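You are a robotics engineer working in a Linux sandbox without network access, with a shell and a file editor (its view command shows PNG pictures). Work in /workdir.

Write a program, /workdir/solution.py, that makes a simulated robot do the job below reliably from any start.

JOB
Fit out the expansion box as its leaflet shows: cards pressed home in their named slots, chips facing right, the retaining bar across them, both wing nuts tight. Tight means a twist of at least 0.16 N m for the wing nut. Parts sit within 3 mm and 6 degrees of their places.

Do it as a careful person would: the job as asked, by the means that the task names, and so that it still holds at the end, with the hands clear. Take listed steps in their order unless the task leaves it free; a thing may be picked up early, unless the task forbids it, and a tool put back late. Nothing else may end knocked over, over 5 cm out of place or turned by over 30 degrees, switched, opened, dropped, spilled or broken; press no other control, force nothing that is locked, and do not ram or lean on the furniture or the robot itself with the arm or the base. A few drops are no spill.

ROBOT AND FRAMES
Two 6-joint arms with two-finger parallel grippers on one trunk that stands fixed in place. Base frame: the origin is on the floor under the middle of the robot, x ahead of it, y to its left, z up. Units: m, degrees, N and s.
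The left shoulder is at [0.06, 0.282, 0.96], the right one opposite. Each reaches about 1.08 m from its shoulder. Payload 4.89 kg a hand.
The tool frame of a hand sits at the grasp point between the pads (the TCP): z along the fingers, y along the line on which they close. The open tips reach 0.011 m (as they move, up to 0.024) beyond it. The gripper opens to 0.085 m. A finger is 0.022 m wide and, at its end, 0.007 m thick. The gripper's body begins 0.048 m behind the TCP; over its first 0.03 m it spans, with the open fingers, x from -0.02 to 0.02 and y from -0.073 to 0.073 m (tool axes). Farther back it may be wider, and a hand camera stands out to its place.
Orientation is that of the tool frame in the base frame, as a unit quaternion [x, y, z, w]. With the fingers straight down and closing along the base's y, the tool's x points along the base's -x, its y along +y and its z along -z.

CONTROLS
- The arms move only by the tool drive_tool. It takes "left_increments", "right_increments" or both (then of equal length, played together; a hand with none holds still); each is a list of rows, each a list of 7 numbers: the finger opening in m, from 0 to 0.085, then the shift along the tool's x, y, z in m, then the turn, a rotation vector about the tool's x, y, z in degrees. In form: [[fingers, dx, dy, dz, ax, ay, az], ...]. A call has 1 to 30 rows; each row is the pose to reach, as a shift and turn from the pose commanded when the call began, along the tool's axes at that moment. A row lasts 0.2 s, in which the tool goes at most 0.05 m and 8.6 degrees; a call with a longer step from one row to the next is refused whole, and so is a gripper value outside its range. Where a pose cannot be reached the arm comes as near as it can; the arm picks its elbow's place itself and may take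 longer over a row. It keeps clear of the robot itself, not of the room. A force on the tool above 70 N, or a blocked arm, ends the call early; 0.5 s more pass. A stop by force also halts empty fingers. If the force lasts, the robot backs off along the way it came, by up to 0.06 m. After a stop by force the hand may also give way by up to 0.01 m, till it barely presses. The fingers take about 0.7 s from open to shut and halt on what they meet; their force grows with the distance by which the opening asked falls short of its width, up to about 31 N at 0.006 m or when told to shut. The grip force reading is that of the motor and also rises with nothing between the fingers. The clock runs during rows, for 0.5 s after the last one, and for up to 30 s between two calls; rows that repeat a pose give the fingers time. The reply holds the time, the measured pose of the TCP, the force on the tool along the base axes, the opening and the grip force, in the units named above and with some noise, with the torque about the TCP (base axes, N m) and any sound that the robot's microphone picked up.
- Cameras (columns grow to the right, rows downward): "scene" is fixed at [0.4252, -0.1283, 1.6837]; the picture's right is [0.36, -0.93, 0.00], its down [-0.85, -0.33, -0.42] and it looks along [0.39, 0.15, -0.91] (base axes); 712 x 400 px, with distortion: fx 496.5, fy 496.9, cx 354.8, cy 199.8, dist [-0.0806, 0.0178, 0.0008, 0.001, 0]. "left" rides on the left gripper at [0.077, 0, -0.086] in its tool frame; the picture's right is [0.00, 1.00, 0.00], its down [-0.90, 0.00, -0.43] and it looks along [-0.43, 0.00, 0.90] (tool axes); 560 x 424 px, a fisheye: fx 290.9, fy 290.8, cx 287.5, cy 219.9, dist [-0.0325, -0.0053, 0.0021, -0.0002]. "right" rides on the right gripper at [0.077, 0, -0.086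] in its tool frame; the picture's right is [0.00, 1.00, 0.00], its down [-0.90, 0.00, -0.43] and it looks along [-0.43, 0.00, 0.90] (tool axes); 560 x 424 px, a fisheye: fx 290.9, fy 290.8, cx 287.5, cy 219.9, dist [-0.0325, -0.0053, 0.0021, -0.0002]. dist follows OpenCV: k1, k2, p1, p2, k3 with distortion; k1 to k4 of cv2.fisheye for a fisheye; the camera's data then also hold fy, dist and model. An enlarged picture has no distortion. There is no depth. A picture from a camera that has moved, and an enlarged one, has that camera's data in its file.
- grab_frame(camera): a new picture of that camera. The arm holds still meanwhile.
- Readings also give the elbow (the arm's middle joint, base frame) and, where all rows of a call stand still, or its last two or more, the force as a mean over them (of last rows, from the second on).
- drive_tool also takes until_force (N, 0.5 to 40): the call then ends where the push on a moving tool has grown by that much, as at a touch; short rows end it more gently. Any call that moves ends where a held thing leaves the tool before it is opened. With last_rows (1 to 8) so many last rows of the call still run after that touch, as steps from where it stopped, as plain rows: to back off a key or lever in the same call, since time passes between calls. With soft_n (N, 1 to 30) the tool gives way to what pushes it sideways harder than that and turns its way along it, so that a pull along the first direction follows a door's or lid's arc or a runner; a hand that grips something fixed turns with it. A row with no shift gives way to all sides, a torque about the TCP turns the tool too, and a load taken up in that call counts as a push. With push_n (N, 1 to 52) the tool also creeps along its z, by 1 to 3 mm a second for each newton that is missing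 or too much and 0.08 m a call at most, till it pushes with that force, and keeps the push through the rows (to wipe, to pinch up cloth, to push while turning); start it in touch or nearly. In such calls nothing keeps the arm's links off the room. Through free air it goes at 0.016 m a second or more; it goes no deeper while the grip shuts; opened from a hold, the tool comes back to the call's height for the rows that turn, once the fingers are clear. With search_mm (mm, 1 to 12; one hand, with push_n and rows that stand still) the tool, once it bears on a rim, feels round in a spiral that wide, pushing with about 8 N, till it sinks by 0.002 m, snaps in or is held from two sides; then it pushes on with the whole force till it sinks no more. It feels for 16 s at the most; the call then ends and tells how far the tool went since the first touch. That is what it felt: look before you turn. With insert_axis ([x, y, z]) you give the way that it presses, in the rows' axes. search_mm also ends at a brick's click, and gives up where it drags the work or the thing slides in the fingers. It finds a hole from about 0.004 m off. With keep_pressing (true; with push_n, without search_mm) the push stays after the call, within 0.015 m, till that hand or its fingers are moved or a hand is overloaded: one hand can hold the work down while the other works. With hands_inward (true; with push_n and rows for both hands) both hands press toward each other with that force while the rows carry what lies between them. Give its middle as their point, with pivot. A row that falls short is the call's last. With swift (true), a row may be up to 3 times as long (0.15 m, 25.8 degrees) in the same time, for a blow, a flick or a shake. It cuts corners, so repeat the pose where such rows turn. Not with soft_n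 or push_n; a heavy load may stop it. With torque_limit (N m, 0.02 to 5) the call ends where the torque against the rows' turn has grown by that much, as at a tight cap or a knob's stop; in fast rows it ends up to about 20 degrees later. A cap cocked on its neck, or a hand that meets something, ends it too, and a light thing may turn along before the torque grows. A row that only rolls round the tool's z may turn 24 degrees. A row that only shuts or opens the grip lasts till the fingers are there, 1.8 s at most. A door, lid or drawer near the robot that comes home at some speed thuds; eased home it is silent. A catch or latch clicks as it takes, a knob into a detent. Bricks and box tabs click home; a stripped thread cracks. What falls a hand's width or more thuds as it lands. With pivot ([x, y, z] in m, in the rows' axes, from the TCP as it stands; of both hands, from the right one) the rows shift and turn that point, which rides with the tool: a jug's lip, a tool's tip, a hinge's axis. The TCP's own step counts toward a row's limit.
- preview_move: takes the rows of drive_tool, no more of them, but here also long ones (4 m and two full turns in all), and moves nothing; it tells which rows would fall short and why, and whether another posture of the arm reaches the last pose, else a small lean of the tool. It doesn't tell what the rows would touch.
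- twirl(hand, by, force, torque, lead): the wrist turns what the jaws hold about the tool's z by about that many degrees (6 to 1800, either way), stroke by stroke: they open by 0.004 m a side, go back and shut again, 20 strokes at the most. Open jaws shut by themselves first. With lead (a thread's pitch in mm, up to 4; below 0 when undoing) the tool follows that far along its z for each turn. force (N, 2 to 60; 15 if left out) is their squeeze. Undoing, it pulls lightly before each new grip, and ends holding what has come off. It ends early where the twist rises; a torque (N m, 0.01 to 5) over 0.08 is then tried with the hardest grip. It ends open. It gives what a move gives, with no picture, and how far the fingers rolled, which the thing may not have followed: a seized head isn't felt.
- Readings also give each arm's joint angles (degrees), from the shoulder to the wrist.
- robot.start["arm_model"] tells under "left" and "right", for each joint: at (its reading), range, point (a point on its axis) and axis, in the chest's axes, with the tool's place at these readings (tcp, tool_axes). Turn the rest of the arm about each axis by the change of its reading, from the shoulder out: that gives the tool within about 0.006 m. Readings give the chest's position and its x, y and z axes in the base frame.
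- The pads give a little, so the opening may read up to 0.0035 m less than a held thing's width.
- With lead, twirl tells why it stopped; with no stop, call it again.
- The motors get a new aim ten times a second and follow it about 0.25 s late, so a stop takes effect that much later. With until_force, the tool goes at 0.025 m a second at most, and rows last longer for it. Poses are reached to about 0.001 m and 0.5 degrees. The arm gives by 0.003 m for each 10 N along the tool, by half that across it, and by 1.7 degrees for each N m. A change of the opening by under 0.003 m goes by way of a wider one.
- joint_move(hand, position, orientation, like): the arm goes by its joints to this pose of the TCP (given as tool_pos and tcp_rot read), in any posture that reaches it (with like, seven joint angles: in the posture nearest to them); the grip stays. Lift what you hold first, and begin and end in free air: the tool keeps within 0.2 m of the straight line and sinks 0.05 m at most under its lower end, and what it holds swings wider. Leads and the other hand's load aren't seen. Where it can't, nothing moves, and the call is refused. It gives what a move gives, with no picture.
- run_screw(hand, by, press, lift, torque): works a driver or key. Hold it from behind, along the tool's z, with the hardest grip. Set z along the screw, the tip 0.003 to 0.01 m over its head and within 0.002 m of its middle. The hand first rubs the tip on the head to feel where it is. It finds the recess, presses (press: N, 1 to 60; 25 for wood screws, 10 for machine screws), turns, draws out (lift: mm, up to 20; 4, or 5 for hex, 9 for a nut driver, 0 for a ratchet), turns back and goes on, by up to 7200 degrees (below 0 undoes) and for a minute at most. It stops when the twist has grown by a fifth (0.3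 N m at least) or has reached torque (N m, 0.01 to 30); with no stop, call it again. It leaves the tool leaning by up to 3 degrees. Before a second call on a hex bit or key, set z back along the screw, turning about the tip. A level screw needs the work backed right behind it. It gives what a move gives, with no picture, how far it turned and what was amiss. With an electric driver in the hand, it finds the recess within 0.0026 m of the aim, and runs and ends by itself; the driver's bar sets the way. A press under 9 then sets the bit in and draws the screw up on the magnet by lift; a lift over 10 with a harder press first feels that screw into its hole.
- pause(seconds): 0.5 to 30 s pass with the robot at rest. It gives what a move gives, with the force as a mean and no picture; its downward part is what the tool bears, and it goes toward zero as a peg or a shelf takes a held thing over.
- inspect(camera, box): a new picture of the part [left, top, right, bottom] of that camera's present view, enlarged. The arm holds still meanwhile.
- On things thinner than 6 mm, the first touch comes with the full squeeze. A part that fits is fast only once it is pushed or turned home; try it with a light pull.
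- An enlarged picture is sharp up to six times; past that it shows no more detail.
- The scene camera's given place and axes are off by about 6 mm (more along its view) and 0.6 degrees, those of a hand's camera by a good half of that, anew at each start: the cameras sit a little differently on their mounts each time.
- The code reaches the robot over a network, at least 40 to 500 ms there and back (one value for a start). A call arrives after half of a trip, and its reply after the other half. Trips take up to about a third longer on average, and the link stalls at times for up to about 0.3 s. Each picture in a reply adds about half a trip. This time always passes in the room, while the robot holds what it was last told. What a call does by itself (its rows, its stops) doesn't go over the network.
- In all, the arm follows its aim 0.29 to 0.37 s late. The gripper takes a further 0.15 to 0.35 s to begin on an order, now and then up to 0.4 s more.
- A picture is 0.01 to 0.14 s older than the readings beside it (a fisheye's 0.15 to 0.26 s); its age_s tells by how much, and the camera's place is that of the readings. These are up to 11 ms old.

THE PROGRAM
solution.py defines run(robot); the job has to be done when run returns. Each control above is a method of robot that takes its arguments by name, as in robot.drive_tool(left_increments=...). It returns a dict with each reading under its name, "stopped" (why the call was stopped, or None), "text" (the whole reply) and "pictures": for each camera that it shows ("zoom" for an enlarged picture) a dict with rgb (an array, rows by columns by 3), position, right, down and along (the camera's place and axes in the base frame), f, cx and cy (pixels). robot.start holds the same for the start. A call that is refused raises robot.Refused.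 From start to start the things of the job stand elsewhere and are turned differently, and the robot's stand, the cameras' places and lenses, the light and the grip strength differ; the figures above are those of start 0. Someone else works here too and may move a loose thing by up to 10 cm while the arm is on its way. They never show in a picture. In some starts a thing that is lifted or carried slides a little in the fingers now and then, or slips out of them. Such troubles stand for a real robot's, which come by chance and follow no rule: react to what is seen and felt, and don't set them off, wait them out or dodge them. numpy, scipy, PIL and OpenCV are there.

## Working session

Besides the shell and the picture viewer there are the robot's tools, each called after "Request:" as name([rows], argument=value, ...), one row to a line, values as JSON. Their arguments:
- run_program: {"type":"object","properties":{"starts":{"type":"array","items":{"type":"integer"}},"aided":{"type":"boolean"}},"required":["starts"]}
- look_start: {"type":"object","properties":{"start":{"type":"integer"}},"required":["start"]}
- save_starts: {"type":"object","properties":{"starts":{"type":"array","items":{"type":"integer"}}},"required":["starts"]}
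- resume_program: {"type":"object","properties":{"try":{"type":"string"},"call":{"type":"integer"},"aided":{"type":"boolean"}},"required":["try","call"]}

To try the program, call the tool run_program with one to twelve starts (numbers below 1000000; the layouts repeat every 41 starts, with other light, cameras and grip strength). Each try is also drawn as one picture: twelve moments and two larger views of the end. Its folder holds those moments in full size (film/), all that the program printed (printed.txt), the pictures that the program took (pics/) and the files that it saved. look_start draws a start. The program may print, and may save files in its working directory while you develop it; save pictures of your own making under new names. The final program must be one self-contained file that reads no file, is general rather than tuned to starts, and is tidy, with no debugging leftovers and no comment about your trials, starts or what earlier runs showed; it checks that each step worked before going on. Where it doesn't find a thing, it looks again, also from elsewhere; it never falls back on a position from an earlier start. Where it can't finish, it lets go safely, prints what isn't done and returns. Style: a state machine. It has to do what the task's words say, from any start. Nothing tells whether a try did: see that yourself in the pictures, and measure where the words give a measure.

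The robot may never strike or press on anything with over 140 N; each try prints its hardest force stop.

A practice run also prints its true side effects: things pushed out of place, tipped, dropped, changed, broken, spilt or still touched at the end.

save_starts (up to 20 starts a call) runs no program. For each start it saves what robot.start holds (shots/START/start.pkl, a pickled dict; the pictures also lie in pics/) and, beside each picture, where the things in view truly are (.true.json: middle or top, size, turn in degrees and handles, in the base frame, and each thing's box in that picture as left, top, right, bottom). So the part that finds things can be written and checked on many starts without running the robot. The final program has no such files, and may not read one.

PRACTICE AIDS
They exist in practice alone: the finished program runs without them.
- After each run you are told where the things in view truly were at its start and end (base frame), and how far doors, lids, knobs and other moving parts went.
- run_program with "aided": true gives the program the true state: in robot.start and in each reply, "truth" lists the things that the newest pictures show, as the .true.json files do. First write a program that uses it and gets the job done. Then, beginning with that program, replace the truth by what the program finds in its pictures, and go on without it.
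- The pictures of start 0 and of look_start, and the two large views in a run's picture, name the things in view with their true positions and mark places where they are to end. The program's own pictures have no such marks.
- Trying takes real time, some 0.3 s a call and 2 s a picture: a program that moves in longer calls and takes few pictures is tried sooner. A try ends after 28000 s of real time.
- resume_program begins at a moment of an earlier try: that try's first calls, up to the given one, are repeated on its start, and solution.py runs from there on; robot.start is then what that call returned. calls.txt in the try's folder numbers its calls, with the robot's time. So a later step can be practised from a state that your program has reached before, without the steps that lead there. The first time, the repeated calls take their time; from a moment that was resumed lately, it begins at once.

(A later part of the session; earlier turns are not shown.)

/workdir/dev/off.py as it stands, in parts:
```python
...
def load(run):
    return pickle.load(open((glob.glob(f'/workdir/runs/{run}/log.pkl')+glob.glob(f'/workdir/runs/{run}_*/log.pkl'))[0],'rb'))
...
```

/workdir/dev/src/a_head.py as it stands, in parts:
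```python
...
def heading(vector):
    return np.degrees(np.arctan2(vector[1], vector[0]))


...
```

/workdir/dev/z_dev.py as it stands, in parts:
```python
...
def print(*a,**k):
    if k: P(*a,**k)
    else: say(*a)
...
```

Request:
run_program(starts=[2,3,4,7,8,10,11,13,14,15,22,31], aided=true)

```text
start 2: the program ran to its end; ended at 912 s after 595 calls; force stops 0; side effects: none; picture: runs/030_start2/film.png
truly, at the start (base frame, m): expansion box middle [0.767, 0.0, 0.8], turned -85.0 degrees; retaining bar middle [0.719, 0.186, 0.759], turned 17.0 degrees; memory card middle [0.783, -0.309, 0.788], turned -100.0 degrees; video card middle [0.802, -0.201, 0.788], turned 80.0 degrees; sound card middle [0.777, -0.345, 0.788], turned -100.0 degrees; disk card middle [0.796, -0.239, 0.788], turned -100.0 degrees; printer card middle [0.79, -0.272, 0.788], turned 80.0 degrees; wing nut middle [0.776, 0.292, 0.748], turned 145.0 degrees; wing nut middle [0.82, 0.418, 0.748], turned 149.0 degrees; bar rest middle [0.719, 0.186, 0.747], turned -73.0 degrees; card holder middle [0.79, -0.273, 0.752], turned -100.0 degrees; microswitch middle [0.533, -0.64, 0.745], turned 70.0 degrees; expansion box leaflet middle [0.931, 0.0, 0.889], turned -90.0 degrees
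truly, at the end (base frame, m): expansion box middle [0.767, 0.0, 0.8], turned -85.0 degrees; retaining bar middle [0.776, 0.001, 0.849], turned -85.0 degrees; memory card middle [0.769, 0.073, 0.801], turned -85.0 degrees; video card middle [0.772, 0.037, 0.801], turned -85.0 degrees; sound card middle [0.775, 0.001, 0.801], turned -84.0 degrees; disk card middle [0.779, -0.035, 0.801], turned -85.0 degrees; printer card middle [0.782, -0.07, 0.801], turned -85.0 degrees; wing nut middle [0.766, 0.105, 0.861], turned 84.0 degrees; wing nut middle [0.785, -0.102, 0.861], turned 57.0 degrees; folded club t-shirt middle [0.482, 0.638, 0.771], turned -89.0 degrees; folded club t-shirt middle [0.485, 0.642, 0.75], turned -91.0 degrees; microswitch middle [0.533, -0.64, 0.745], turned 70.0 degrees
0 troubles; left: [] [912.4, 595] 101 views 933s real

start 3: the program ran to its end; ended at 596 s after 448 calls; force stops 0; side effects: none; picture: runs/030_start3/film.png
truly, at the start (base frame, m): expansion box middle [0.799, -0.015, 0.8], turned -97.0 degrees; retaining bar middle [0.776, 0.179, 0.759], turned 4.0 degrees; memory card middle [0.801, -0.34, 0.788], turned -86.0 degrees; video card middle [0.793, -0.23, 0.788], turned 94.0 degrees; sound card middle [0.803, -0.376, 0.788], turned -86.0 degrees; disk card middle [0.795, -0.268, 0.788], turned -86.0 degrees; printer card middle [0.798, -0.302, 0.788], turned 94.0 degrees; wing nut middle [0.782, 0.342, 0.748], turned 32.0 degrees; wing nut middle [0.979, 0.222, 0.748], turned 35.0 degrees; bar rest middle [0.776, 0.179, 0.747], turned -86.0 degrees; card holder middle [0.798, -0.303, 0.752], turned -86.0 degrees; expansion box leaflet middle [0.968, -0.065, 0.889], turned -90.0 degrees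; microswitch middle [0.583, -0.69, 0.745], turned 70.0 degrees
truly, at the end (base frame, m): expansion box middle [0.799, -0.015, 0.8], turned -97.0 degrees; retaining bar middle [0.807, -0.016, 0.849], turned -97.0 degrees; memory card middle [0.816, 0.056, 0.801], turned -97.0 degrees; video card middle [0.812, 0.02, 0.801], turned -97.0 degrees; sound card middle [0.808, -0.016, 0.801], turned -97.0 degrees; disk card middle [0.804, -0.051, 0.801], turned -97.0 degrees; printer card middle [0.799, -0.087, 0.801], turned -97.0 degrees; wing nut middle [0.782, 0.342, 0.748], turned 32.0 degrees; wing nut middle [0.979, 0.222, 0.748], turned 35.0 degrees; folded club t-shirt middle [0.532, 0.588, 0.771], turned -89.0 degrees; folded club t-shirt middle [0.535, 0.592, 0.75], turned -91.0 degrees
9 troubles; left: ['left wing nut', 'right wing nut'] [595.5, 448] 107 views 652s real

start 4: the program ran to its end; ended at 937 s after 639 calls; force stops 0; side effects: none; picture: runs/030_start4/film.png
truly, at the start (base frame, m): expansion box middle [0.734, 0.006, 0.8], turned -100.0 degrees; retaining bar middle [0.752, 0.205, 0.759], turned -3.0 degrees; memory card middle [0.732, -0.295, 0.788], turned -92.0 degrees; video card middle [0.736, -0.185, 0.788], turned 88.0 degrees; sound card middle [0.731, -0.331, 0.788], turned -92.0 degrees; disk card middle [0.735, -0.223, 0.788], turned -92.0 degrees; printer card middle [0.734, -0.257, 0.788], turned 88.0 degrees; wing nut middle [0.668, 0.376, 0.748], turned -56.0 degrees; wing nut middle [0.821, 0.28, 0.748], turned -69.0 degrees; bar rest middle [0.752, 0.205, 0.747], turned -93.0 degrees; card holder middle [0.734, -0.258, 0.752], turned -92.0 degrees
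truly, at the end (base frame, m): expansion box middle [0.733, 0.006, 0.8], turned -100.0 degrees; retaining bar middle [0.742, 0.005, 0.849], turned -100.0 degrees; memory card middle [0.754, 0.075, 0.801], turned -100.0 degrees; video card middle [0.748, 0.04, 0.801], turned -100.0 degrees; sound card middle [0.741, 0.005, 0.801], turned -100.0 degrees; disk card middle [0.735, -0.031, 0.801], turned -100.0 degrees; printer card middle [0.729, -0.066, 0.801], turned -100.0 degrees; wing nut middle [0.723, -0.098, 0.861], turned 173.0 degrees; wing nut middle [0.76, 0.107, 0.861], turned -95.0 degrees; folded club t-shirt middle [0.482, 0.638, 0.771], turned -89.0 degrees; folded club t-shirt middle [0.485, 0.642, 0.75], turned -91.0 degrees; microswitch middle [0.533, -0.64, 0.745], turned 70.0 degrees
0 troubles; left: [] [937.2, 639] 102 views 948s real

start 7: the program ran to its end; ended at 945 s after 605 calls; force stops 0; side effects: none; picture: runs/030_start7/film.png
truly, at the start (base frame, m): expansion box middle [0.738, 0.062, 0.8], turned 96.0 degrees; retaining bar middle [0.821, 0.283, 0.759], turned -1.0 degrees; memory card middle [0.716, -0.234, 0.788], turned -97.0 degrees; video card middle [0.729, -0.124, 0.788], turned 83.0 degrees; sound card middle [0.712, -0.27, 0.788], turned -97.0 degrees; disk card middle [0.725, -0.162, 0.788], turned -97.0 degrees; printer card middle [0.721, -0.196, 0.788], turned 83.0 degrees; wing nut middle [0.682, 0.333, 0.748], turned 1.0 degrees; wing nut middle [0.733, 0.38, 0.748], turned -31.0 degrees; card holder middle [0.721, -0.197, 0.752], turned -97.0 degrees; expansion box leaflet middle [0.903, 0.013, 0.889], turned -93.0 degrees; microswitch middle [0.533, -0.59, 0.745], turned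 70.0 degrees; bar rest middle [0.821, 0.283, 0.747], turned -91.0 degrees
truly, at the end (base frame, m): expansion box middle [0.738, 0.062, 0.8], turned 96.0 degrees; retaining bar middle [0.729, 0.061, 0.849], turned -84.0 degrees; memory card middle [0.737, -0.011, 0.801], turned 96.0 degrees; video card middle [0.733, 0.025, 0.801], turned 96.0 degrees; sound card middle [0.73, 0.061, 0.801], turned 96.0 degrees; disk card middle [0.726, 0.097, 0.801], turned 96.0 degrees; printer card middle [0.722, 0.133, 0.801], turned 96.0 degrees; wing nut middle [0.719, 0.164, 0.861], turned -92.0 degrees; wing nut middle [0.74, -0.043, 0.861], turned -106.0 degrees; microswitch middle [0.533, -0.59, 0.745], turned 70.0 degrees; folded club t-shirt middle [0.482, 0.688, 0.771], turned -89.0 degrees; microswitch middle [0.524, -0.659, 0.745], turned -165.0 degrees; microswitch middle [0.585, -0.651, 0.745], turned 10.0 degrees
0 troubles; left: [] [945.3, 605] 101 views 951s real

start 8: the program ran to its end; ended at 969 s after 625 calls; force stops 0; side effects: none; picture: runs/030_start8/film.png
truly, at the start (base frame, m): expansion box middle [0.748, -0.057, 0.8], turned -77.0 degrees; retaining bar middle [0.733, 0.121, 0.759], turned 4.0 degrees; memory card middle [0.717, -0.369, 0.788], turned -84.0 degrees; video card middle [0.707, -0.259, 0.788], turned 96.0 degrees; sound card middle [0.721, -0.405, 0.788], turned -84.0 degrees; disk card middle [0.71, -0.297, 0.788], turned -84.0 degrees; printer card middle [0.714, -0.331, 0.788], turned 96.0 degrees; wing nut middle [0.727, 0.289, 0.748], turned 142.0 degrees; wing nut middle [0.864, 0.361, 0.748], turned -99.0 degrees; card holder middle [0.714, -0.332, 0.752], turned -84.0 degrees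; bar rest middle [0.733, 0.121, 0.747], turned -86.0 degrees; microswitch middle [0.533, -0.69, 0.745], turned 70.0 degrees; stick shaft middle [0.699, -0.755, 0.788], turned -90.0 degrees; gate plate middle [0.659, -0.755, 0.761], turned -90.0 degrees; parts rest middle [0.677, -0.755, 0.749], turned -90.0 degrees; microswitch middle [0.585, -0.751, 0.745], turned 10.0 degrees
truly, at the end (base frame, m): expansion box middle [0.748, -0.057, 0.8], turned -77.0 degrees; retaining bar middle [0.756, -0.056, 0.849], turned -77.0 degrees; memory card middle [0.74, 0.015, 0.801], turned -77.0 degrees; video card middle [0.748, -0.021, 0.801], turned -77.0 degrees; sound card middle [0.756, -0.055, 0.801], turned -77.0 degrees; disk card middle [0.764, -0.09, 0.801], turned -77.0 degrees; printer card middle [0.772, -0.125, 0.801], turned -77.0 degrees; wing nut middle [0.733, 0.046, 0.861], turned 78.0 degrees; wing nut middle [0.779, -0.157, 0.861], turned -137.0 degrees; folded club t-shirt middle [0.482, 0.588, 0.771], turned -89.0 degrees; folded club t-shirt middle [0.485, 0.592, 0.75], turned -91.0 degrees; card holder middle [0.714, -0.332, 0.752], turned -84.0 degrees
0 troubles; left: [] [969.1, 625] 101 views 969s real

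start 10: the program ran to its end; ended at 836 s after 540 calls; force stops 0; side effects: none; picture: runs/030_start10/film.png
truly, at the start (base frame, m): expansion box middle [0.826, 0.021, 0.8], turned 105.0 degrees; retaining bar middle [0.885, 0.228, 0.759], turned -1.0 degrees; memory card middle [0.898, -0.339, 0.788], turned -77.0 degrees; video card middle [0.874, -0.231, 0.788], turned 103.0 degrees; sound card middle [0.906, -0.374, 0.788], turned -77.0 degrees; disk card middle [0.882, -0.269, 0.788], turned -77.0 degrees; printer card middle [0.89, -0.301, 0.788], turned 103.0 degrees; wing nut middle [0.737, 0.302, 0.748], turned 90.0 degrees; wing nut middle [0.97, 0.328, 0.748], turned -79.0 degrees; bar rest middle [0.885, 0.228, 0.747], turned -91.0 degrees
truly, at the end (base frame, m): expansion box middle [0.826, 0.021, 0.8], turned 104.0 degrees; retaining bar middle [0.818, 0.019, 0.849], turned -76.0 degrees; memory card middle [0.836, -0.051, 0.801], turned 105.0 degrees; video card middle [0.827, -0.016, 0.801], turned 105.0 degrees; sound card middle [0.818, 0.019, 0.801], turned 104.0 degrees; disk card middle [0.809, 0.054, 0.801], turned 104.0 degrees; printer card middle [0.8, 0.089, 0.801], turned 104.0 degrees; wing nut middle [0.792, 0.12, 0.861], turned 82.0 degrees; wing nut middle [0.949, 0.322, 0.746], turned -79.0 degrees; folded club t-shirt middle [0.582, 0.638, 0.771], turned -89.0 degrees; folded club t-shirt middle [0.585, 0.642, 0.75], turned -91.0 degrees
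2 troubles; left: [] [836.2, 540] 105 views 845s real

start 11: the program ran to its end; ended at 622 s after 432 calls; force stops 0; side effects: none; picture: runs/030_start11/film.png
truly, at the start (base frame, m): expansion box middle [0.789, 0.1, 0.8], turned -65.0 degrees; retaining bar middle [0.812, 0.352, 0.759], turned -10.0 degrees; memory card middle [0.792, -0.234, 0.788], turned -84.0 degrees; video card middle [0.781, -0.124, 0.788], turned 96.0 degrees; sound card middle [0.796, -0.27, 0.788], turned -84.0 degrees; disk card middle [0.785, -0.162, 0.788], turned -84.0 degrees; printer card middle [0.788, -0.196, 0.788], turned 96.0 degrees; wing nut middle [0.743, 0.432, 0.748], turned -69.0 degrees; wing nut middle [0.983, 0.366, 0.748], turned 23.0 degrees; card holder middle [0.789, -0.197, 0.752], turned -84.0 degrees
truly, at the end (base frame, m): expansion box middle [0.789, 0.1, 0.8], turned -65.0 degrees; retaining bar middle [0.798, 0.103, 0.849], turned 115.0 degrees; memory card middle [0.766, 0.168, 0.801], turned -65.0 degrees; video card middle [0.782, 0.136, 0.801], turned -65.0 degrees; sound card middle [0.797, 0.103, 0.801], turned -64.0 degrees; disk card middle [0.812, 0.071, 0.801], turned -64.0 degrees; printer card middle [0.827, 0.038, 0.801], turned -64.0 degrees; wing nut middle [0.743, 0.432, 0.748], turned -69.0 degrees; wing nut middle [0.983, 0.366, 0.748], turned 23.0 degrees; microswitch middle [0.583, -0.54, 0.745], turned 70.0 degrees; microswitch middle [0.574, -0.609, 0.745], turned -165.0 degrees; microswitch middle [0.635, -0.601, 0.745], turned 10.0 degrees
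9 troubles; left: ['left wing nut', 'right wing nut'] [621.8, 432] 106 views 692s real

start 13: the program ran to its end; ended at 940 s after 618 calls; force stops 0; side effects: none; picture: runs/030_start13/film.png
truly, at the start (base frame, m): expansion box middle [0.453, 0.52, 0.8], turned -139.0 degrees; retaining bar middle [0.342, 0.609, 0.759], turned 49.0 degrees; memory card middle [0.661, 0.313, 0.788], turned -23.0 degrees; video card middle [0.559, 0.356, 0.788], turned 157.0 degrees; sound card middle [0.694, 0.3, 0.788], turned -23.0 degrees; disk card middle [0.595, 0.341, 0.788], turned -23.0 degrees; printer card middle [0.626, 0.328, 0.788], turned 157.0 degrees; wing nut middle [0.245, 0.713, 0.748], turned 132.0 degrees; wing nut middle [0.277, 0.759, 0.748], turned -171.0 degrees; bar rest middle [0.342, 0.609, 0.747], turned -41.0 degrees; expansion box leaflet middle [0.638, 0.616, 0.889], turned -47.0 degrees; microswitch middle [0.794, -0.111, 0.745], turned 115.0 degrees; card holder middle [0.627, 0.328, 0.752], turned -23.0 degrees; microswitch middle [0.836, -0.166, 0.745], turned -120.0 degrees; microswitch middle [0.874, -0.117, 0.745], turned 55.0 degrees
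truly, at the end (base frame, m): expansion box middle [0.453, 0.519, 0.8], turned -139.0 degrees; retaining bar middle [0.459, 0.513, 0.849], turned 41.0 degrees; memory card middle [0.513, 0.56, 0.801], turned -139.0 degrees; video card middle [0.486, 0.537, 0.801], turned -139.0 degrees; sound card middle [0.458, 0.513, 0.801], turned -139.0 degrees; disk card middle [0.431, 0.489, 0.801], turned -139.0 degrees; printer card middle [0.403, 0.466, 0.801], turned -139.0 degrees; wing nut middle [0.38, 0.445, 0.861], turned 121.0 degrees; wing nut middle [0.537, 0.581, 0.861], turned 136.0 degrees
0 troubles; left: [] [939.9, 618] 97 views 983s real

start 14: the program ran to its end; ended at 1047 s after 662 calls; force stops 0; side effects: none; picture: runs/030_start14/film.png
truly, at the start (base frame, m): expansion box middle [0.72, -0.013, 0.8], turned -101.0 degrees; retaining bar middle [0.755, 0.182, 0.759], turned 2.0 degrees; memory card middle [0.748, -0.325, 0.788], turned -52.0 degrees; video card middle [0.68, -0.238, 0.788], turned 128.0 degrees; sound card middle [0.77, -0.353, 0.788], turned -52.0 degrees; disk card middle [0.703, -0.268, 0.788], turned -52.0 degrees; printer card middle [0.724, -0.295, 0.788], turned 128.0 degrees; wing nut middle [0.7, 0.361, 0.748], turned 136.0 degrees; wing nut middle [0.941, 0.268, 0.748], turned -31.0 degrees; card holder middle [0.725, -0.296, 0.752], turned -52.0 degrees; bar rest middle [0.755, 0.182, 0.747], turned -88.0 degrees; expansion box leaflet middle [0.918, -0.132, 0.889], turned -92.0 degrees; microswitch middle [0.533, -0.69, 0.745], turned 70.0 degrees; stick shaft middle [0.699, -0.755, 0.788], turned -90.0 degrees; gate plate middle [0.659, -0.755, 0.761], turned -90.0 degrees
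truly, at the end (base frame, m): expansion box middle [0.72, -0.013, 0.8], turned -101.0 degrees; retaining bar middle [0.728, -0.015, 0.849], turned -102.0 degrees; memory card middle [0.742, 0.056, 0.801], turned -101.0 degrees; video card middle [0.735, 0.021, 0.801], turned -101.0 degrees; sound card middle [0.728, -0.015, 0.801], turned -101.0 degrees; disk card middle [0.721, -0.05, 0.801], turned -102.0 degrees; printer card middle [0.714, -0.085, 0.801], turned -101.0 degrees; wing nut middle [0.749, 0.087, 0.861], turned 81.0 degrees; wing nut middle [0.707, -0.117, 0.861], turned -20.0 degrees; folded club t-shirt middle [0.482, 0.588, 0.771], turned -89.0 degrees; folded club t-shirt middle [0.485, 0.592, 0.75], turned -91.0 degrees; card holder middle [0.725, -0.296, 0.752], turned -52.0 degrees
1 troubles; left: [] [1047.0, 662] 108 views 1047s real

start 15: the program ran to its end; ended at 995 s after 648 calls; force stops 0; side effects: none; picture: runs/030_start15/film.png
truly, at the start (base frame, m): expansion box middle [0.476, -0.495, 0.8], turned -42.0 degrees; retaining bar middle [0.582, -0.377, 0.759], turned -75.0 degrees; memory card middle [0.273, -0.639, 0.788], turned -130.0 degrees; video card middle [0.345, -0.555, 0.788], turned 50.0 degrees; sound card middle [0.25, -0.667, 0.788], turned -130.0 degrees; disk card middle [0.32, -0.584, 0.788], turned -130.0 degrees; printer card middle [0.298, -0.61, 0.788], turned 50.0 degrees; wing nut middle [0.703, -0.282, 0.748], turned -88.0 degrees; wing nut middle [0.812, -0.325, 0.748], turned 119.0 degrees; stick shaft middle [-0.075, -0.993, 0.788], turned -135.0 degrees; gate plate middle [-0.103, -0.964, 0.761], turned -135.0 degrees; parts rest middle [-0.091, -0.977, 0.749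], turned -135.0 degrees; card holder middle [0.297, -0.611, 0.752], turned -130.0 degrees; folded club t-shirt middle [0.721, 0.11, 0.771], turned -134.0 degrees
truly, at the end (base frame, m): expansion box middle [0.476, -0.496, 0.8], turned -42.0 degrees; retaining bar middle [0.481, -0.489, 0.849], turned 138.0 degrees; memory card middle [0.428, -0.441, 0.801], turned -43.0 degrees; video card middle [0.455, -0.465, 0.801], turned -43.0 degrees; sound card middle [0.481, -0.489, 0.801], turned -43.0 degrees; disk card middle [0.508, -0.514, 0.801], turned -43.0 degrees; printer card middle [0.535, -0.538, 0.801], turned -42.0 degrees; wing nut middle [0.558, -0.559, 0.861], turned -127.0 degrees; wing nut middle [0.405, -0.419, 0.861], turned 67.0 degrees
1 troubles; left: [] [995.1, 648] 102 views 1028s real

start 22: the program ran to its end; ended at 703 s after 537 calls; force stops 0; side effects: none; picture: runs/030_start22/film.png
truly, at the start (base frame, m): expansion box middle [0.495, 0.485, 0.8], turned -51.0 degrees; retaining bar middle [0.35, 0.622, 0.759], turned 72.0 degrees; memory card middle [0.686, 0.249, 0.788], turned -64.0 degrees; video card middle [0.638, 0.348, 0.788], turned 116.0 degrees; sound card middle [0.702, 0.216, 0.788], turned -64.0 degrees; disk card middle [0.655, 0.314, 0.788], turned -64.0 degrees; printer card middle [0.669, 0.283, 0.788], turned 116.0 degrees; wing nut middle [0.237, 0.739, 0.748], turned -142.0 degrees; wing nut middle [0.366, 0.786, 0.748], turned -30.0 degrees; bar rest middle [0.35, 0.622, 0.747], turned -18.0 degrees; expansion box leaflet middle [0.643, 0.604, 0.889], turned -48.0 degrees; microswitch middle [0.794, -0.111, 0.745], turned 115.0 degrees; card holder middle [0.67,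 0.282, 0.752], turned -64.0 degrees
truly, at the end (base frame, m): expansion box middle [0.495, 0.485, 0.8], turned -51.0 degrees; retaining bar middle [0.35, 0.624, 0.759], turned 71.0 degrees; memory card middle [0.456, 0.547, 0.801], turned -51.0 degrees; video card middle [0.479, 0.519, 0.801], turned -51.0 degrees; sound card middle [0.501, 0.49, 0.801], turned -51.0 degrees; disk card middle [0.524, 0.462, 0.802], turned -51.0 degrees; printer card middle [0.546, 0.434, 0.814], turned -51.0 degrees; wing nut middle [0.237, 0.739, 0.748], turned -142.0 degrees; wing nut middle [0.366, 0.786, 0.748], turned -30.0 degrees
12 troubles; left: ['retaining bar', 'left wing nut', 'right wing nut'] [702.9, 537] 127 views 854s real

start 31: the program ran to its end; ended at 1294 s after 699 calls; force stops 0; side effects: none; picture: runs/030_start31/film.png
truly, at the start (base frame, m): expansion box middle [0.799, 0.144, 0.8], turned 88.0 degrees; retaining bar middle [0.863, 0.352, 0.759], turned -14.0 degrees; memory card middle [0.859, -0.23, 0.788], turned -69.0 degrees; video card middle [0.82, -0.127, 0.788], turned 111.0 degrees; sound card middle [0.872, -0.263, 0.788], turned -69.0 degrees; disk card middle [0.833, -0.163, 0.788], turned -69.0 degrees; printer card middle [0.845, -0.194, 0.788], turned 111.0 degrees; wing nut middle [0.824, 0.424, 0.748], turned 14.0 degrees; wing nut middle [0.864, 0.461, 0.748], turned 5.0 degrees; bar rest middle [0.863, 0.352, 0.747], turned -104.0 degrees; card holder middle [0.846, -0.195, 0.752], turned -69.0 degrees; microswitch middle [0.633, -0.54, 0.745], turned 70.0 degrees; expansion box leaflet middle [1.008, 0.064, 0.889], turned -91.0 degrees; microswitch middle [0.624, -0.609, 0.745], turned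 -165.0 degrees; microswitch middle [0.685, -0.601, 0.745], turned 10.0 degrees
truly, at the end (base frame, m): expansion box middle [0.799, 0.144, 0.8], turned 88.0 degrees; retaining bar middle [0.79, 0.145, 0.849], turned 88.0 degrees; memory card middle [0.787, 0.073, 0.801], turned 87.0 degrees; video card middle [0.789, 0.109, 0.801], turned 87.0 degrees; sound card middle [0.79, 0.145, 0.801], turned 88.0 degrees; disk card middle [0.792, 0.181, 0.801], turned 88.0 degrees; printer card middle [0.793, 0.217, 0.801], turned 88.0 degrees; wing nut middle [0.786, 0.041, 0.861], turned 78.0 degrees; wing nut middle [0.794, 0.249, 0.861], turned -90.0 degrees; microswitch middle [0.633, -0.54, 0.745], turned 70.0 degrees; folded club t-shirt middle [0.582, 0.738, 0.771], turned -89.0 degrees; microswitch middle [0.624, -0.609, 0.745], turned -165.0 degrees; folded club t-shirt middle [0.585, 0.742, 0.75], turned -91.0 degrees
0 troubles; left: [] [1294.2, 699] 105 views 1141s real
```

```bash
cd /workdir/runs && for s in 3 10 11 14 15 22; do echo "=== $s"; cut -c1-230 030_start$s/dev.txt | grep -v 'is in place' | tail -45; done
```

```text
=== 3
0s c0 find_box memory card left
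10s c6 survey memory card left
362s c271 fit52 v67 search/examine_card/read_card right printer card share 0.91 moved [-0.1  0.0  0.5] [-0.0  0.4  0.1] err [ 0.2  1.6 -0.7] yaw 0.0 tilt 0.4/2
510s c381 TROUBLE pick no hand can grasp the left wing nut
520s c389 TROUBLE pick no hand can grasp the left wing nut
530s c397 TROUBLE pick no hand can grasp the left wing nut
539s c405 TROUBLE pick no hand can grasp the left wing nut
549s c413 TROUBLE pick no hand can grasp the left wing nut
558s c421 TROUBLE pick no hand can grasp the left wing nut
568s c429 TROUBLE pick no hand can grasp the left wing nut
578s c437 TROUBLE pick no hand can grasp the left wing nut
588s c445 TROUBLE pick no hand can grasp the left wing nut
591s c447 give_up left wing nut left
591s c447 finish left wing nut left
=== 10
0s c0 find_box memory card left
9s c5 survey memory card left
356s c232 fit45 v58 carry/measure_held/measure left disk card share 0.91 moved [-0.0 -0.2 -5.0] [-0.1  0.2 -0.0] err [-0.2 -0.4  0.4] yaw -0.5 tilt 0.5/0
549s c366 TROUBLE pick the left wing nut slipped out of the left hand
552s c369 stopped: stopped in row 1 (left hand): the held thing left the tool; the commanded pose is now the measured one
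557s c373 LYING 90 {'name': 'wing nut', 'centre': [0.949, 0.322, 0.746], 'size': [0.033, 0.013, 0.017], 'yaw': -79.0, 'tilt': 122, 'foot_top_z': [0.736, 0.756]}
571s c385 SKIPPED left wing nut
571s c385 TROUBLE find_part the left arm: stopped in row 1 (left hand): the held thing left the tool; the commanded pose is now the measured one
581s c393 fit72 v96 search/search/examine_nut left wing nut share 0.48 moved [ 0.5  0.2 -0.0] [ 0.0  0.0 -1.7] err [2.6 4.4 1.8] yaw 59.0 tilt 0.0/122
616s c417 fit76 v101 carry/measure_held/measure left wing nut share 0.99 moved [-0.1 -0.2 -1.2] [ 0.2  0.2 -0.1] err [ 0.2  0.3 -1.6] yaw -0.6 tilt 0.5/0
829s c537 the right wing nut is tight at 0.25 N m
832s c539 finish None left
=== 11
0s c0 find_box memory card left
8s c4 survey memory card left
153s c105 fit21 v30 search/examine_card/read_card right video card share 0.92 moved [0.0 0.1 0.1] [-0.3  0.3 -0.0] err [ 0.9  1.0 -1.0] yaw -0.4 tilt 0.4/2
189s c126 fit25 v34 carry/measure_held/measure right video card share 0.78 moved [  0.3   2.4 -12.4] [-4.8  0.5  0.1] err [ 0.6 -0.5  0.3] yaw 0.6 tilt 5.1/5
320s c220 fit44 v57 carry/measure_held/measure left disk card share 0.82 moved [ 0.2 -1.2 -5.0] [ 0.7 -0.1 -0.1] err [ 0.2 -0.6 -0.6] yaw -0.5 tilt 0.5/0
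358s c250 fit49 v64 search/examine_card/read_card right printer card share 0.93 moved [ 0.1 -0.0 -0.2] [-0.3  0.6  0.2] err [ 0.7  1.5 -1.1] yaw -0.5 tilt 0.7/2
378s c264 hand_over printer card right
397s c273 take_back printer card right
536s c365 TROUBLE pick no hand can grasp the left wing nut
546s c373 TROUBLE pick no hand can grasp the left wing nut
556s c381 TROUBLE pick no hand can grasp the left wing nut
566s c389 TROUBLE pick no hand can grasp the left wing nut
575s c397 TROUBLE pick no hand can grasp the left wing nut
585s c405 TROUBLE pick no hand can grasp the left wing nut
595s c413 TROUBLE pick no hand can grasp the left wing nut
604s c421 TROUBLE pick no hand can grasp the left wing nut
614s c429 TROUBLE pick no hand can grasp the left wing nut
618s c431 give_up left wing nut left
618s c431 finish left wing nut left
=== 14
0s c0 find_box memory card left
10s c6 survey memory card left
121s c76 fit16 v23 carry/measure_held/measure left memory card share 0.81 moved [ 0.1  0.9 -5.3] [ 0.9 -0.1 -0.0] err [ 0.4 -0.4 -0.3] yaw -0.4 tilt 0.6/1
262s c176 fit34 v45 search/examine_card/read_card right sound card share 0.89 moved [-0.1 -0.2  0.0] [ 0.1 -0.0 -0.3] err [ 0.5 -1.4 -0.9] yaw 0.1 tilt 0.1/2
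332s c226 fit43 v56 search/examine_card/read_card right disk card share 0.85 moved [0.2 0.2 0.5] [-0.1  0.0  0.1] err [ 1.1 -1.3 -0.6] yaw 0.3 tilt 0.1/2
337s c229 fit44 v57 pick/take/measure right disk card share 0.90 moved [-0.1 -0.2  0.0] [ 0.0  0.1 -0.2] err [ 0.8 -1.3 -0.6] yaw 0.1 tilt 0.1/2
768s c503 the left wing nut is tight at 0.25 N m
789s c514 fit80 v99 pick/take/measure left wing nut share 0.02 moved [-5.5 -4.3  0.1] [ 0.0 -0.0  0.0] err [ 11.8 -62.4   0.3] yaw 7.8 tilt 0.0/0
789s c514 TROUBLE pick the right wing nut is not where it was
1039s c659 the right wing nut is tight at 0.25 N m
1042s c661 finish None left
=== 15
0s c0 find_box memory card left
12s c5 survey memory card right
217s c149 fit28 v39 carry/measure_held/measure left sound card share 0.59 moved [ 0.2  1.6 -2.8] [-2.4 -0.0 -0.2] err [-0.4 -0.7 -2.7] yaw -0.2 tilt 2.4/1
289s c203 fit39 v52 carry/measure_held/measure left disk card share 0.64 moved [ 0.1  1.4 -0.5] [-0.8 -0.2 -0.1] err [ 0.4  0.0 -0.4] yaw -0.3 tilt 1.1/1
493s c353 fit67 v85 pick/take/measure right wing nut share 0.03 moved [-0.1  0.9 -0.0] [ 0.0  0.1 -9.5] err [-63.0  71.4   0.4] yaw 16.2 tilt 0.1/0
493s c353 TROUBLE pick the left wing nut is not where it was
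732s c496 the left wing nut is tight at 0.28 N m
984s c644 the right wing nut is tight at 0.27 N m
987s c646 finish None right
=== 22
311s c219 stopped: stopped in row 1 (left hand): the held thing left the tool; the commanded pose is now the measured one
315s c223 LYING 53 {'name': 'disk card', 'centre': [0.524, 0.462, 0.802], 'size': [0.012, 0.11, 0.086], 'yaw': -51.0, 'tilt': 0, 'foot_top_z': [0.759, 0.845]}
328s c235 SKIPPED disk card
328s c235 TROUBLE find_part the left arm: stopped in row 1 (left hand): the held thing left the tool; the commanded pose is now the measured one
368s c259 TROUBLE carry the printer card slipped out of the left hand
371s c262 stopped: stopped in row 1 (left hand): the held thing left the tool; the commanded pose is now the measured one
375s c266 LYING 61 {'name': 'printer card', 'centre': [0.546, 0.435, 0.814], 'size': [0.012, 0.11, 0.086], 'yaw': -50.0, 'tilt': 28, 'foot_top_z': [0.75, 0.877]}
388s c278 SKIPPED printer card
388s c278 TROUBLE find_part the left arm: stopped in row 1 (left hand): the held thing left the tool; the commanded pose is now the measured one
400s c286 fit43 v67 search/examine_bar/measure left retaining bar share 0.75 moved [-0.3  0.1  0.9] [-0.4 -0.1 -0.0] err [-0.2  0.4 -0.3] yaw -0.4 tilt 0.4/0
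422s c301 fit46 v70 carry/measure_held/side_views right expansion box share 0.81 moved [0.9 8.1 1.0] [ 0.1  0.2 -0.3] err [6.7 4.5 0.8] yaw -0.3 tilt 0.2/0
432s c309 fit48 v72 carry/measure_held/side_views right expansion box share 0.81 moved [0.6 8.3 0.8] [ 0.0  0.2 -0.3] err [6.8 4.9 0.7] yaw -0.3 tilt 0.2/0
438s c315 fit50 v74 lower_bar/measure_held/side_views right expansion box share 0.81 moved [0.6 8.3 0.8] [ 0.1  0.2 -0.3] err [6.7 4.9 0.6] yaw -0.3 tilt 0.2/0
438s c316 TROUBLE lower_bar the retaining bar missed a stud
445s c322 fit53 v77 carry/measure_held/side_views right expansion box share 0.81 moved [0.9 8.3 1.0] [ 0.0  0.2 -0.3] err [6.9 4.6 0.8] yaw -0.3 tilt 0.2/0
454s c330 fit55 v79 carry/measure_held/side_views right expansion box share 0.81 moved [0.7 8.4 0.9] [ 0.1  0.2 -0.3] err [6.9 4.8 0.7] yaw -0.4 tilt 0.2/0
460s c335 fit57 v81 lower_bar/measure_held/side_views right expansion box share 0.81 moved [0.8 8.3 0.9] [ 0.1  0.2 -0.3] err [6.9 4.6 0.6] yaw -0.4 tilt 0.2/0
460s c336 TROUBLE lower_bar the retaining bar missed a stud
467s c342 fit60 v84 carry/measure_held/side_views right expansion box share 0.81 moved [0.9 8.6 0.8] [ 0.1  0.2 -0.3] err [6.8 4.8 0.6] yaw -0.4 tilt 0.2/0
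481s c354 fit62 v86 carry/measure_held/side_views right expansion box share 0.80 moved [1.0 8.6 0.9] [ 0.0  0.2 -0.3] err [6.8 4.7 0.7] yaw -0.4 tilt 0.2/0
489s c361 fit64 v88 lower_bar/measure_held/side_views right expansion box share 0.81 moved [0.5 9.1 0.5] [ 0.1  0.2 -0.3] err [6.9 5.4 0.3] yaw -0.4 tilt 0.2/0
489s c362 TROUBLE lower_bar the retaining bar missed a stud
496s c368 fit67 v91 carry/measure_held/side_views right expansion box share 0.80 moved [0.3 8.6 0.6] [ 0.0  0.2 -0.3] err [6.8 5.5 0.3] yaw -0.4 tilt 0.2/0
510s c380 fit69 v93 carry/measure_held/side_views right expansion box share 0.81 moved [0.7 8.3 0.8] [ 0.1  0.2 -0.3] err [6.8 4.9 0.6] yaw -0.4 tilt 0.2/0
520s c389 fit71 v95 lower_bar/measure_held/side_views right expansion box share 0.80 moved [-0.0  8.9  0.4] [ 0.0  0.2 -0.3] err [6.9 5.9 0.1] yaw -0.3 tilt 0.2/0
520s c390 TROUBLE lower_bar the retaining bar missed a stud
527s c396 fit74 v98 carry/measure_held/side_views right expansion box share 0.79 moved [0.6 8.8 1.0] [ 0.0  0.2 -0.3] err [7.0 5.1 0.6] yaw -0.3 tilt 0.2/0
541s c408 fit76 v100 carry/measure_held/side_views right expansion box share 0.80 moved [0.9 8.4 1.0] [ 0.0  0.2 -0.3] err [6.9 4.6 0.7] yaw -0.4 tilt 0.2/0
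557s c422 fit78 v102 lower_bar/measure_held/side_views right expansion box share 0.81 moved [0.2 9.0 0.5] [ 0.1  0.2 -0.3] err [7.0 5.6 0.2] yaw -0.3 tilt 0.2/0
557s c423 TROUBLE lower_bar the retaining bar missed a stud
564s c429 fit81 v105 carry/measure_held/side_views right expansion box share 0.80 moved [0.9 8.2 0.9] [ 0.0  0.2 -0.2] err [6.7 4.7 0.6] yaw -0.4 tilt 0.2/0
578s c441 fit83 v107 carry/measure_held/side_views right expansion box share 0.80 moved [1.0 8.2 1.0] [ 0.1  0.2 -0.2] err [6.7 4.5 0.7] yaw -0.4 tilt 0.2/0
587s c449 fit85 v109 lower_bar/measure_held/side_views right expansion box share 0.81 moved [0.4 8.6 0.8] [ 0.1  0.2 -0.2] err [6.7 5.2 0.5] yaw -0.4 tilt 0.2/0
587s c450 TROUBLE lower_bar the retaining bar missed a stud
594s c456 fit88 v112 carry/measure_held/side_views right expansion box share 0.80 moved [0.9 8.2 1.1] [ 0.0  0.2 -0.2] err [6.8 4.5 0.7] yaw -0.4 tilt 0.2/0
606s c466 fit90 v114 carry/measure_held/side_views right expansion box share 0.80 moved [1.0 8.0 1.0] [ 0.0  0.2 -0.2] err [6.8 4.3 0.6] yaw -0.4 tilt 0.2/0
617s c476 fit92 v116 carry/measure_held/side_views right expansion box share 0.80 moved [1.1 8.0 1.1] [ 0.0  0.2 -0.2] err [6.9 4.2 0.7] yaw -0.4 tilt 0.2/0
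633s c491 fit94 v118 lower_bar/measure_held/side_views right expansion box share 0.80 moved [0.8 8.5 0.7] [ 0.0  0.2 -0.2] err [7.0 4.8 0.3] yaw -0.4 tilt 0.2/0
633s c492 TROUBLE lower_bar the retaining bar missed a stud
640s c498 fit97 v121 carry/measure_held/side_views right expansion box share 0.80 moved [1.0 8.0 1.3] [ 0.0  0.2 -0.3] err [6.6 4.3 1.0] yaw -0.4 tilt 0.2/0
654s c510 fit99 v123 carry/measure_held/side_views right expansion box share 0.80 moved [1.1 7.9 1.3] [ 0.0  0.2 -0.3] err [6.7 4.2 0.9] yaw -0.4 tilt 0.2/0
671s c525 fit101 v125 lower_bar/measure_held/side_views right expansion box share 0.81 moved [0.4 8.5 0.8] [ 0.0  0.2 -0.3] err [6.7 5.2 0.5] yaw -0.4 tilt 0.2/0
671s c526 TROUBLE lower_bar the retaining bar missed a stud
675s c528 give_up retaining bar left
693s c534 finish retaining bar left
```

```bash
cd /workdir/runs && for s in 2 4 7 8 13 31; do echo "=== $s"; cut -c1-200 030_start$s/dev.txt | grep -v 'is in place' | tail -12; done
```

```text
=== 2
0s c0 find_box memory card left
10s c6 survey memory card left
668s c453 the left wing nut is tight at 0.24 N m
906s c592 the right wing nut is tight at 0.24 N m
908s c594 finish None right
=== 4
0s c0 find_box memory card left
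8s c4 survey memory card left
433s c321 fit63 v80 carry/measure_held/measure right retaining bar share 0.93 moved [ 0.2  0.1 -0.3] [-0.2  0.2  0.1] err [ 0.4  0.8 -1.4] yaw -0.0 tilt 0.2/0
696s c495 the left wing nut is tight at 0.26 N m
929s c636 the right wing nut is tight at 0.25 N m
932s c638 finish None left
=== 7
0s c0 find_box memory card left
8s c5 survey memory card left
126s c80 fit16 v23 carry/measure_held/measure left memory card share 0.83 moved [ 0.0 -0.4 -5.7] [ 0.2 -0.0  0.1] err [0.2 0.1 0.3] yaw -0.0 tilt 0.2/0
252s c170 fit34 v45 carry/measure_held/measure left sound card share 0.80 moved [ 0.0 -0.3 -8.1] [ 0.1 -0.0 -0.0] err [-0.0 -0.4 -0.3] yaw -0.1 tilt 0.3/0
320s c216 fit43 v56 carry/measure_held/measure left disk card share 0.85 moved [ -0.1  -0.8 -12.9] [ 0.1 -0.0  0.1] err [-0.1  0.0 -0.0] yaw 0.2 tilt 0.4/1
722s c477 the left wing nut is tight at 0.25 N m
938s c602 the right wing nut is tight at 0.26 N m
942s c604 finish None left
=== 8
0s c0 find_box memory card left
9s c6 survey memory card left
167s c108 fit22 v31 pick/take/measure left video card share 0.92 moved [ 0.4  0.8 -0.1] [-0.0 -0.0 -0.2] err [-1.2 -0.1 -1.2] yaw -0.5 tilt 1.7/2
493s c349 fit67 v84 check_seat/seen_in_box/measure left retaining bar share 0.77 moved [ 0.7 -0.3 -3.9] [ 1.1  0.2 -0.0] err [ 0.1 -0.3 -0.0] yaw -0.3 tilt 1.1/0
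716s c479 the left wing nut is tight at 0.27 N m
962s c622 the right wing nut is tight at 0.24 N m
965s c624 finish None right
=== 13
254s c181 fit31 v42 carry/measure_held/side_views right expansion box share 0.78 moved [-1.1 -1.6 -7.7] [-0.0 -0.3 -0.1] err [ 0.3  1.5 -8.0] yaw -0.0 tilt 0.3/0
279s c200 fit34 v46 check_seat/seen_in_box/read_card left sound card share 0.94 moved [ 0.5 -0.5 -2.2] [-0.1 -0.0  0.1] err [-1.3  0.2  1.5] yaw 0.1 tilt 0.1/0
312s c223 fit38 v51 carry/measure_held/side_views right expansion box share 0.78 moved [-1.7 -1.9 -8.2] [ 0.0 -0.3 -0.1] err [ 0.3  2.5 -8.5] yaw -0.1 tilt 0.3/0
320s c229 fit40 v53 carry/measure_held/side_views right expansion box share 0.78 moved [-1.1 -1.8 -7.9] [ 0.0 -0.3 -0.1] err [ 0.0  2.1 -8.2] yaw -0.1 tilt 0.3/0
368s c264 fit47 v62 carry/measure_held/side_views right expansion box share 0.78 moved [-2.2 -2.3 -8.4] [ 0.0 -0.3 -0.1] err [ 0.1  3.2 -8.7] yaw -0.1 tilt 0.3/0
375s c270 fit49 v64 carry/measure_held/side_views right expansion box share 0.79 moved [-0.9 -1.2 -7.6] [-0.1 -0.3 -0.1] err [-0.1  1.4 -7.9] yaw -0.1 tilt 0.3/0
432s c312 fit56 v73 carry/measure_held/side_views right expansion box share 0.79 moved [-2.5 -2.8 -8.8] [ 0.1 -0.3 -0.1] err [-0.2  3.5 -8.9] yaw -0.2 tilt 0.3/0
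439s c318 fit58 v75 carry/measure_held/side_views right expansion box share 0.80 moved [-1.2 -1.5 -7.9] [-0.1 -0.3 -0.1] err [-0.3  1.6 -8.0] yaw -0.2 tilt 0.3/0
453s c330 fit60 v77 lower_bar/measure_held/side_views right expansion box share 0.79 moved [-1.1 -1.3 -7.9] [-0.1 -0.3 -0.1] err [-0.3  1.3 -7.9] yaw -0.2 tilt 0.3/0
708s c481 the left wing nut is tight at 0.25 N m
933s c615 the right wing nut is tight at 0.24 N m
936s c617 finish None left
=== 31
0s c0 find_box memory card left
12s c6 survey memory card left
274s c154 fit30 v41 search/examine_card/read_card right sound card share 0.91 moved [0.0 0.1 0.3] [-0.1 -0.4  0.2] err [ 1.1 -1.2 -1.0] yaw 0.3 tilt 0.4/2
294s c165 hand_over sound card right
316s c174 take_back sound card right
443s c247 hand_over disk card right
465s c256 take_back disk card right
995s c541 the left wing nut is tight at 0.25 N m
1287s c696 the right wing nut is tight at 0.28 N m
1290s c698 finish None left
```

```bash
cd /workdir/runs && cut -c1-230 030_start22/dev.txt | head -12; cd ../dev; cat > t5.py <<'E'
from off import *
for run in ('030_start3','030_start11','030_start10'):
    L,F=load(run); e=L[-1]
    print(run, 'box',e['box'][:3,3],'leaflet',e['backdrop'][0][0][:3,3],heading(e['backdrop'][0][0][:3,0]), np.array(e['backdrop'][0][1])[[0,-1]].round(3).tolist())
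    for f in F:
        if f['name']=='wing nut': print('  ',f['tag'][-2:],f['views'],f['place'][:3,3],heading(f['place'][:3,0]),round(f['share'],2))
E
python3 t5.py
```

```text
0s c0 find_box memory card left
11s c5 survey memory card left
93s c59 fit9 v16 carry/measure_held/side_views right expansion box share 0.77 moved [0.4 8.7 0.6] [ 0.0  0.1 -0.3] err [7.3 5.7 0.4] yaw -0.5 tilt 0.1/0
93s c60 fit10 v17 carry/measure_held/measure right memory card share 0.74 moved [ -0.1  -0.6 -18.5] [-0.6 -0.0  0.1] err [-0.1 -0.3 -0.6] yaw 0.0 tilt 0.6/1
100s c65 fit11 v18 carry/measure_held/side_views right expansion box share 0.83 moved [1.1 7.8 1.3] [ 0.1  0.2 -0.3] err [7.0 4.5 1.1] yaw -0.5 tilt 0.2/0
100s c66 fit12 v19 carry/measure_held/measure right memory card share 0.44 moved [ -0.4   0.1 -15.1] [ 0.8 -0.0 -0.0] err [  0.8   0.9 -15.9] yaw 0.6 tilt 0.7/0
123s c83 the memory card is in place
165s c109 fit19 v27 carry/measure_held/side_views right expansion box share 0.81 moved [1.3 7.8 1.6] [ 0.1  0.2 -0.2] err [6.9 4.4 1.2] yaw -0.5 tilt 0.2/0
165s c110 fit20 v28 carry/measure_held/measure right video card share 0.78 moved [ -0.1   1.2 -15.7] [-0.0  0.0  0.1] err [-0.2 -0.1 -0.3] yaw -0.3 tilt 0.3/0
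176s c117 fit21 v29 carry/measure_held/side_views right expansion box share 0.83 moved [1.0 8.3 1.2] [ 0.1  0.2 -0.2] err [7.1 4.9 0.8] yaw -0.5 tilt 0.2/0
200s c136 the video card is in place
233s c160 fit28 v38 carry/measure_held/side_views right expansion box share 0.83 moved [1.0 7.9 1.4] [ 0.1  0.2 -0.2] err [6.6 4.2 1.1] yaw -0.4 tilt 0.2/0
030_start3 box [ 0.8082 -0.0155  0.7399] leaflet [ 0.9099 -0.0638  0.7369] -90.25479382319362 [[[-0.21, 0.0, 0.0], [0.21, 0.096, 0.077]], [[-2.0, 0.096, -1.0], [2.0, 2.0, 1.0]]]
   ['search', 'examine_nut'] [90] [0.9788 0.2221 0.7399] 34.55146172948217 0.98
   ['search', 'examine_nut'] [92] [0.9788 0.2218 0.7399] 34.52528484518984 0.98
   ['search', 'examine_nut'] [94] [0.9787 0.222  0.7399] 34.53655860406366 0.98
   ['search', 'examine_nut'] [96] [0.9788 0.2218 0.7399] 34.513409259971134 0.98
   ['search', 'examine_nut'] [98] [0.9789 0.222  0.7399] 34.554123769415035 0.98
   ['search', 'examine_nut'] [100] [0.9789 0.2219 0.7399] 34.55735682247635 0.97
   ['search', 'examine_nut'] [102] [0.9787 0.222  0.7399] 34.50944603649943 0.98
   ['search', 'examine_nut'] [104] [0.9785 0.222  0.7399] 34.48413213720564 0.98
   ['search', 'examine_nut'] [106] [0.9787 0.2219 0.7399] 34.51970884457429 0.98
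030_start11 box [0.7967 0.1032 0.7399] leaflet [0.9271 0.0999 0.7382] -89.4932597493339 [[[-0.21, 0.0, 0.0], [0.21, 0.1, 0.077]], [[-2.0, 0.1, -1.0], [2.0, 2.0, 1.0]]]
   ['search', 'examine_nut'] [89] [0.9836 0.3662 0.7399] 23.074156382892287 0.95
   ['search', 'examine_nut'] [91] [0.9837 0.3661 0.7399] 23.074372186938152 0.92
   ['search', 'examine_nut'] [93] [0.9834 0.3661 0.7399] 23.04133725510774 0.94
   ['search', 'examine_nut'] [95] [0.9832 0.3662 0.7399] 23.08413952019947 0.93
   ['search', 'examine_nut'] [97] [0.9834 0.3662 0.7399] 23.096120821235495 0.95
   ['search', 'examine_nut'] [99] [0.9835 0.3662 0.7399] 23.09283159306062 0.94
   ['search', 'examine_nut'] [101] [0.9838 0.3661 0.7399] 23.10079462178183 0.96
   ['search', 'examine_nut'] [103] [0.9837 0.3661 0.7399] 23.073663806610483 0.94
   ['search', 'examine_nut'] [105] [0.9837 0.3661 0.7399] 23.070873745305427 0.94
030_start10 box [0.8174 0.0186 0.7395] leaflet [ 0.9781 -0.0023  0.7353] -89.37515816145405 [[[-0.21, 0.0, 0.0], [0.21, 0.099, 0.076]], [[-2.0, 0.099, -1.0], [2.0, 2.0, 1.0]]]
   ['search', 'examine_nut'] [88] [0.9696 0.3275 0.7396] 100.94253280719023 0.98
   ['take', 'measure'] [89] [0.9696 0.3278 0.7396] 100.86783008545096 1.0
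   ['search', 'examine_nut'] [96] [0.9516 0.3264 0.7395] 160.0246399272522 0.48
   ['search', 'examine_nut'] [98] [0.7363 0.3021 0.7395] 89.56313896223558 0.98
   ['take', 'measure'] [99] [0.7365 0.3019 0.7396] 89.54487300845027 0.99
   ['measure_held', 'measure'] [101] [0.7932 0.1192 0.8801] 119.4262402200615 0.99
   ['measure_held', 'measure'] [102] [0.7916 0.1198 0.8635] 119.57378859389003 0.98
   ['run_nut_down', 'measure'] [104] [0.7917 0.1195 0.8582] 29.36781744935635 0.98
```

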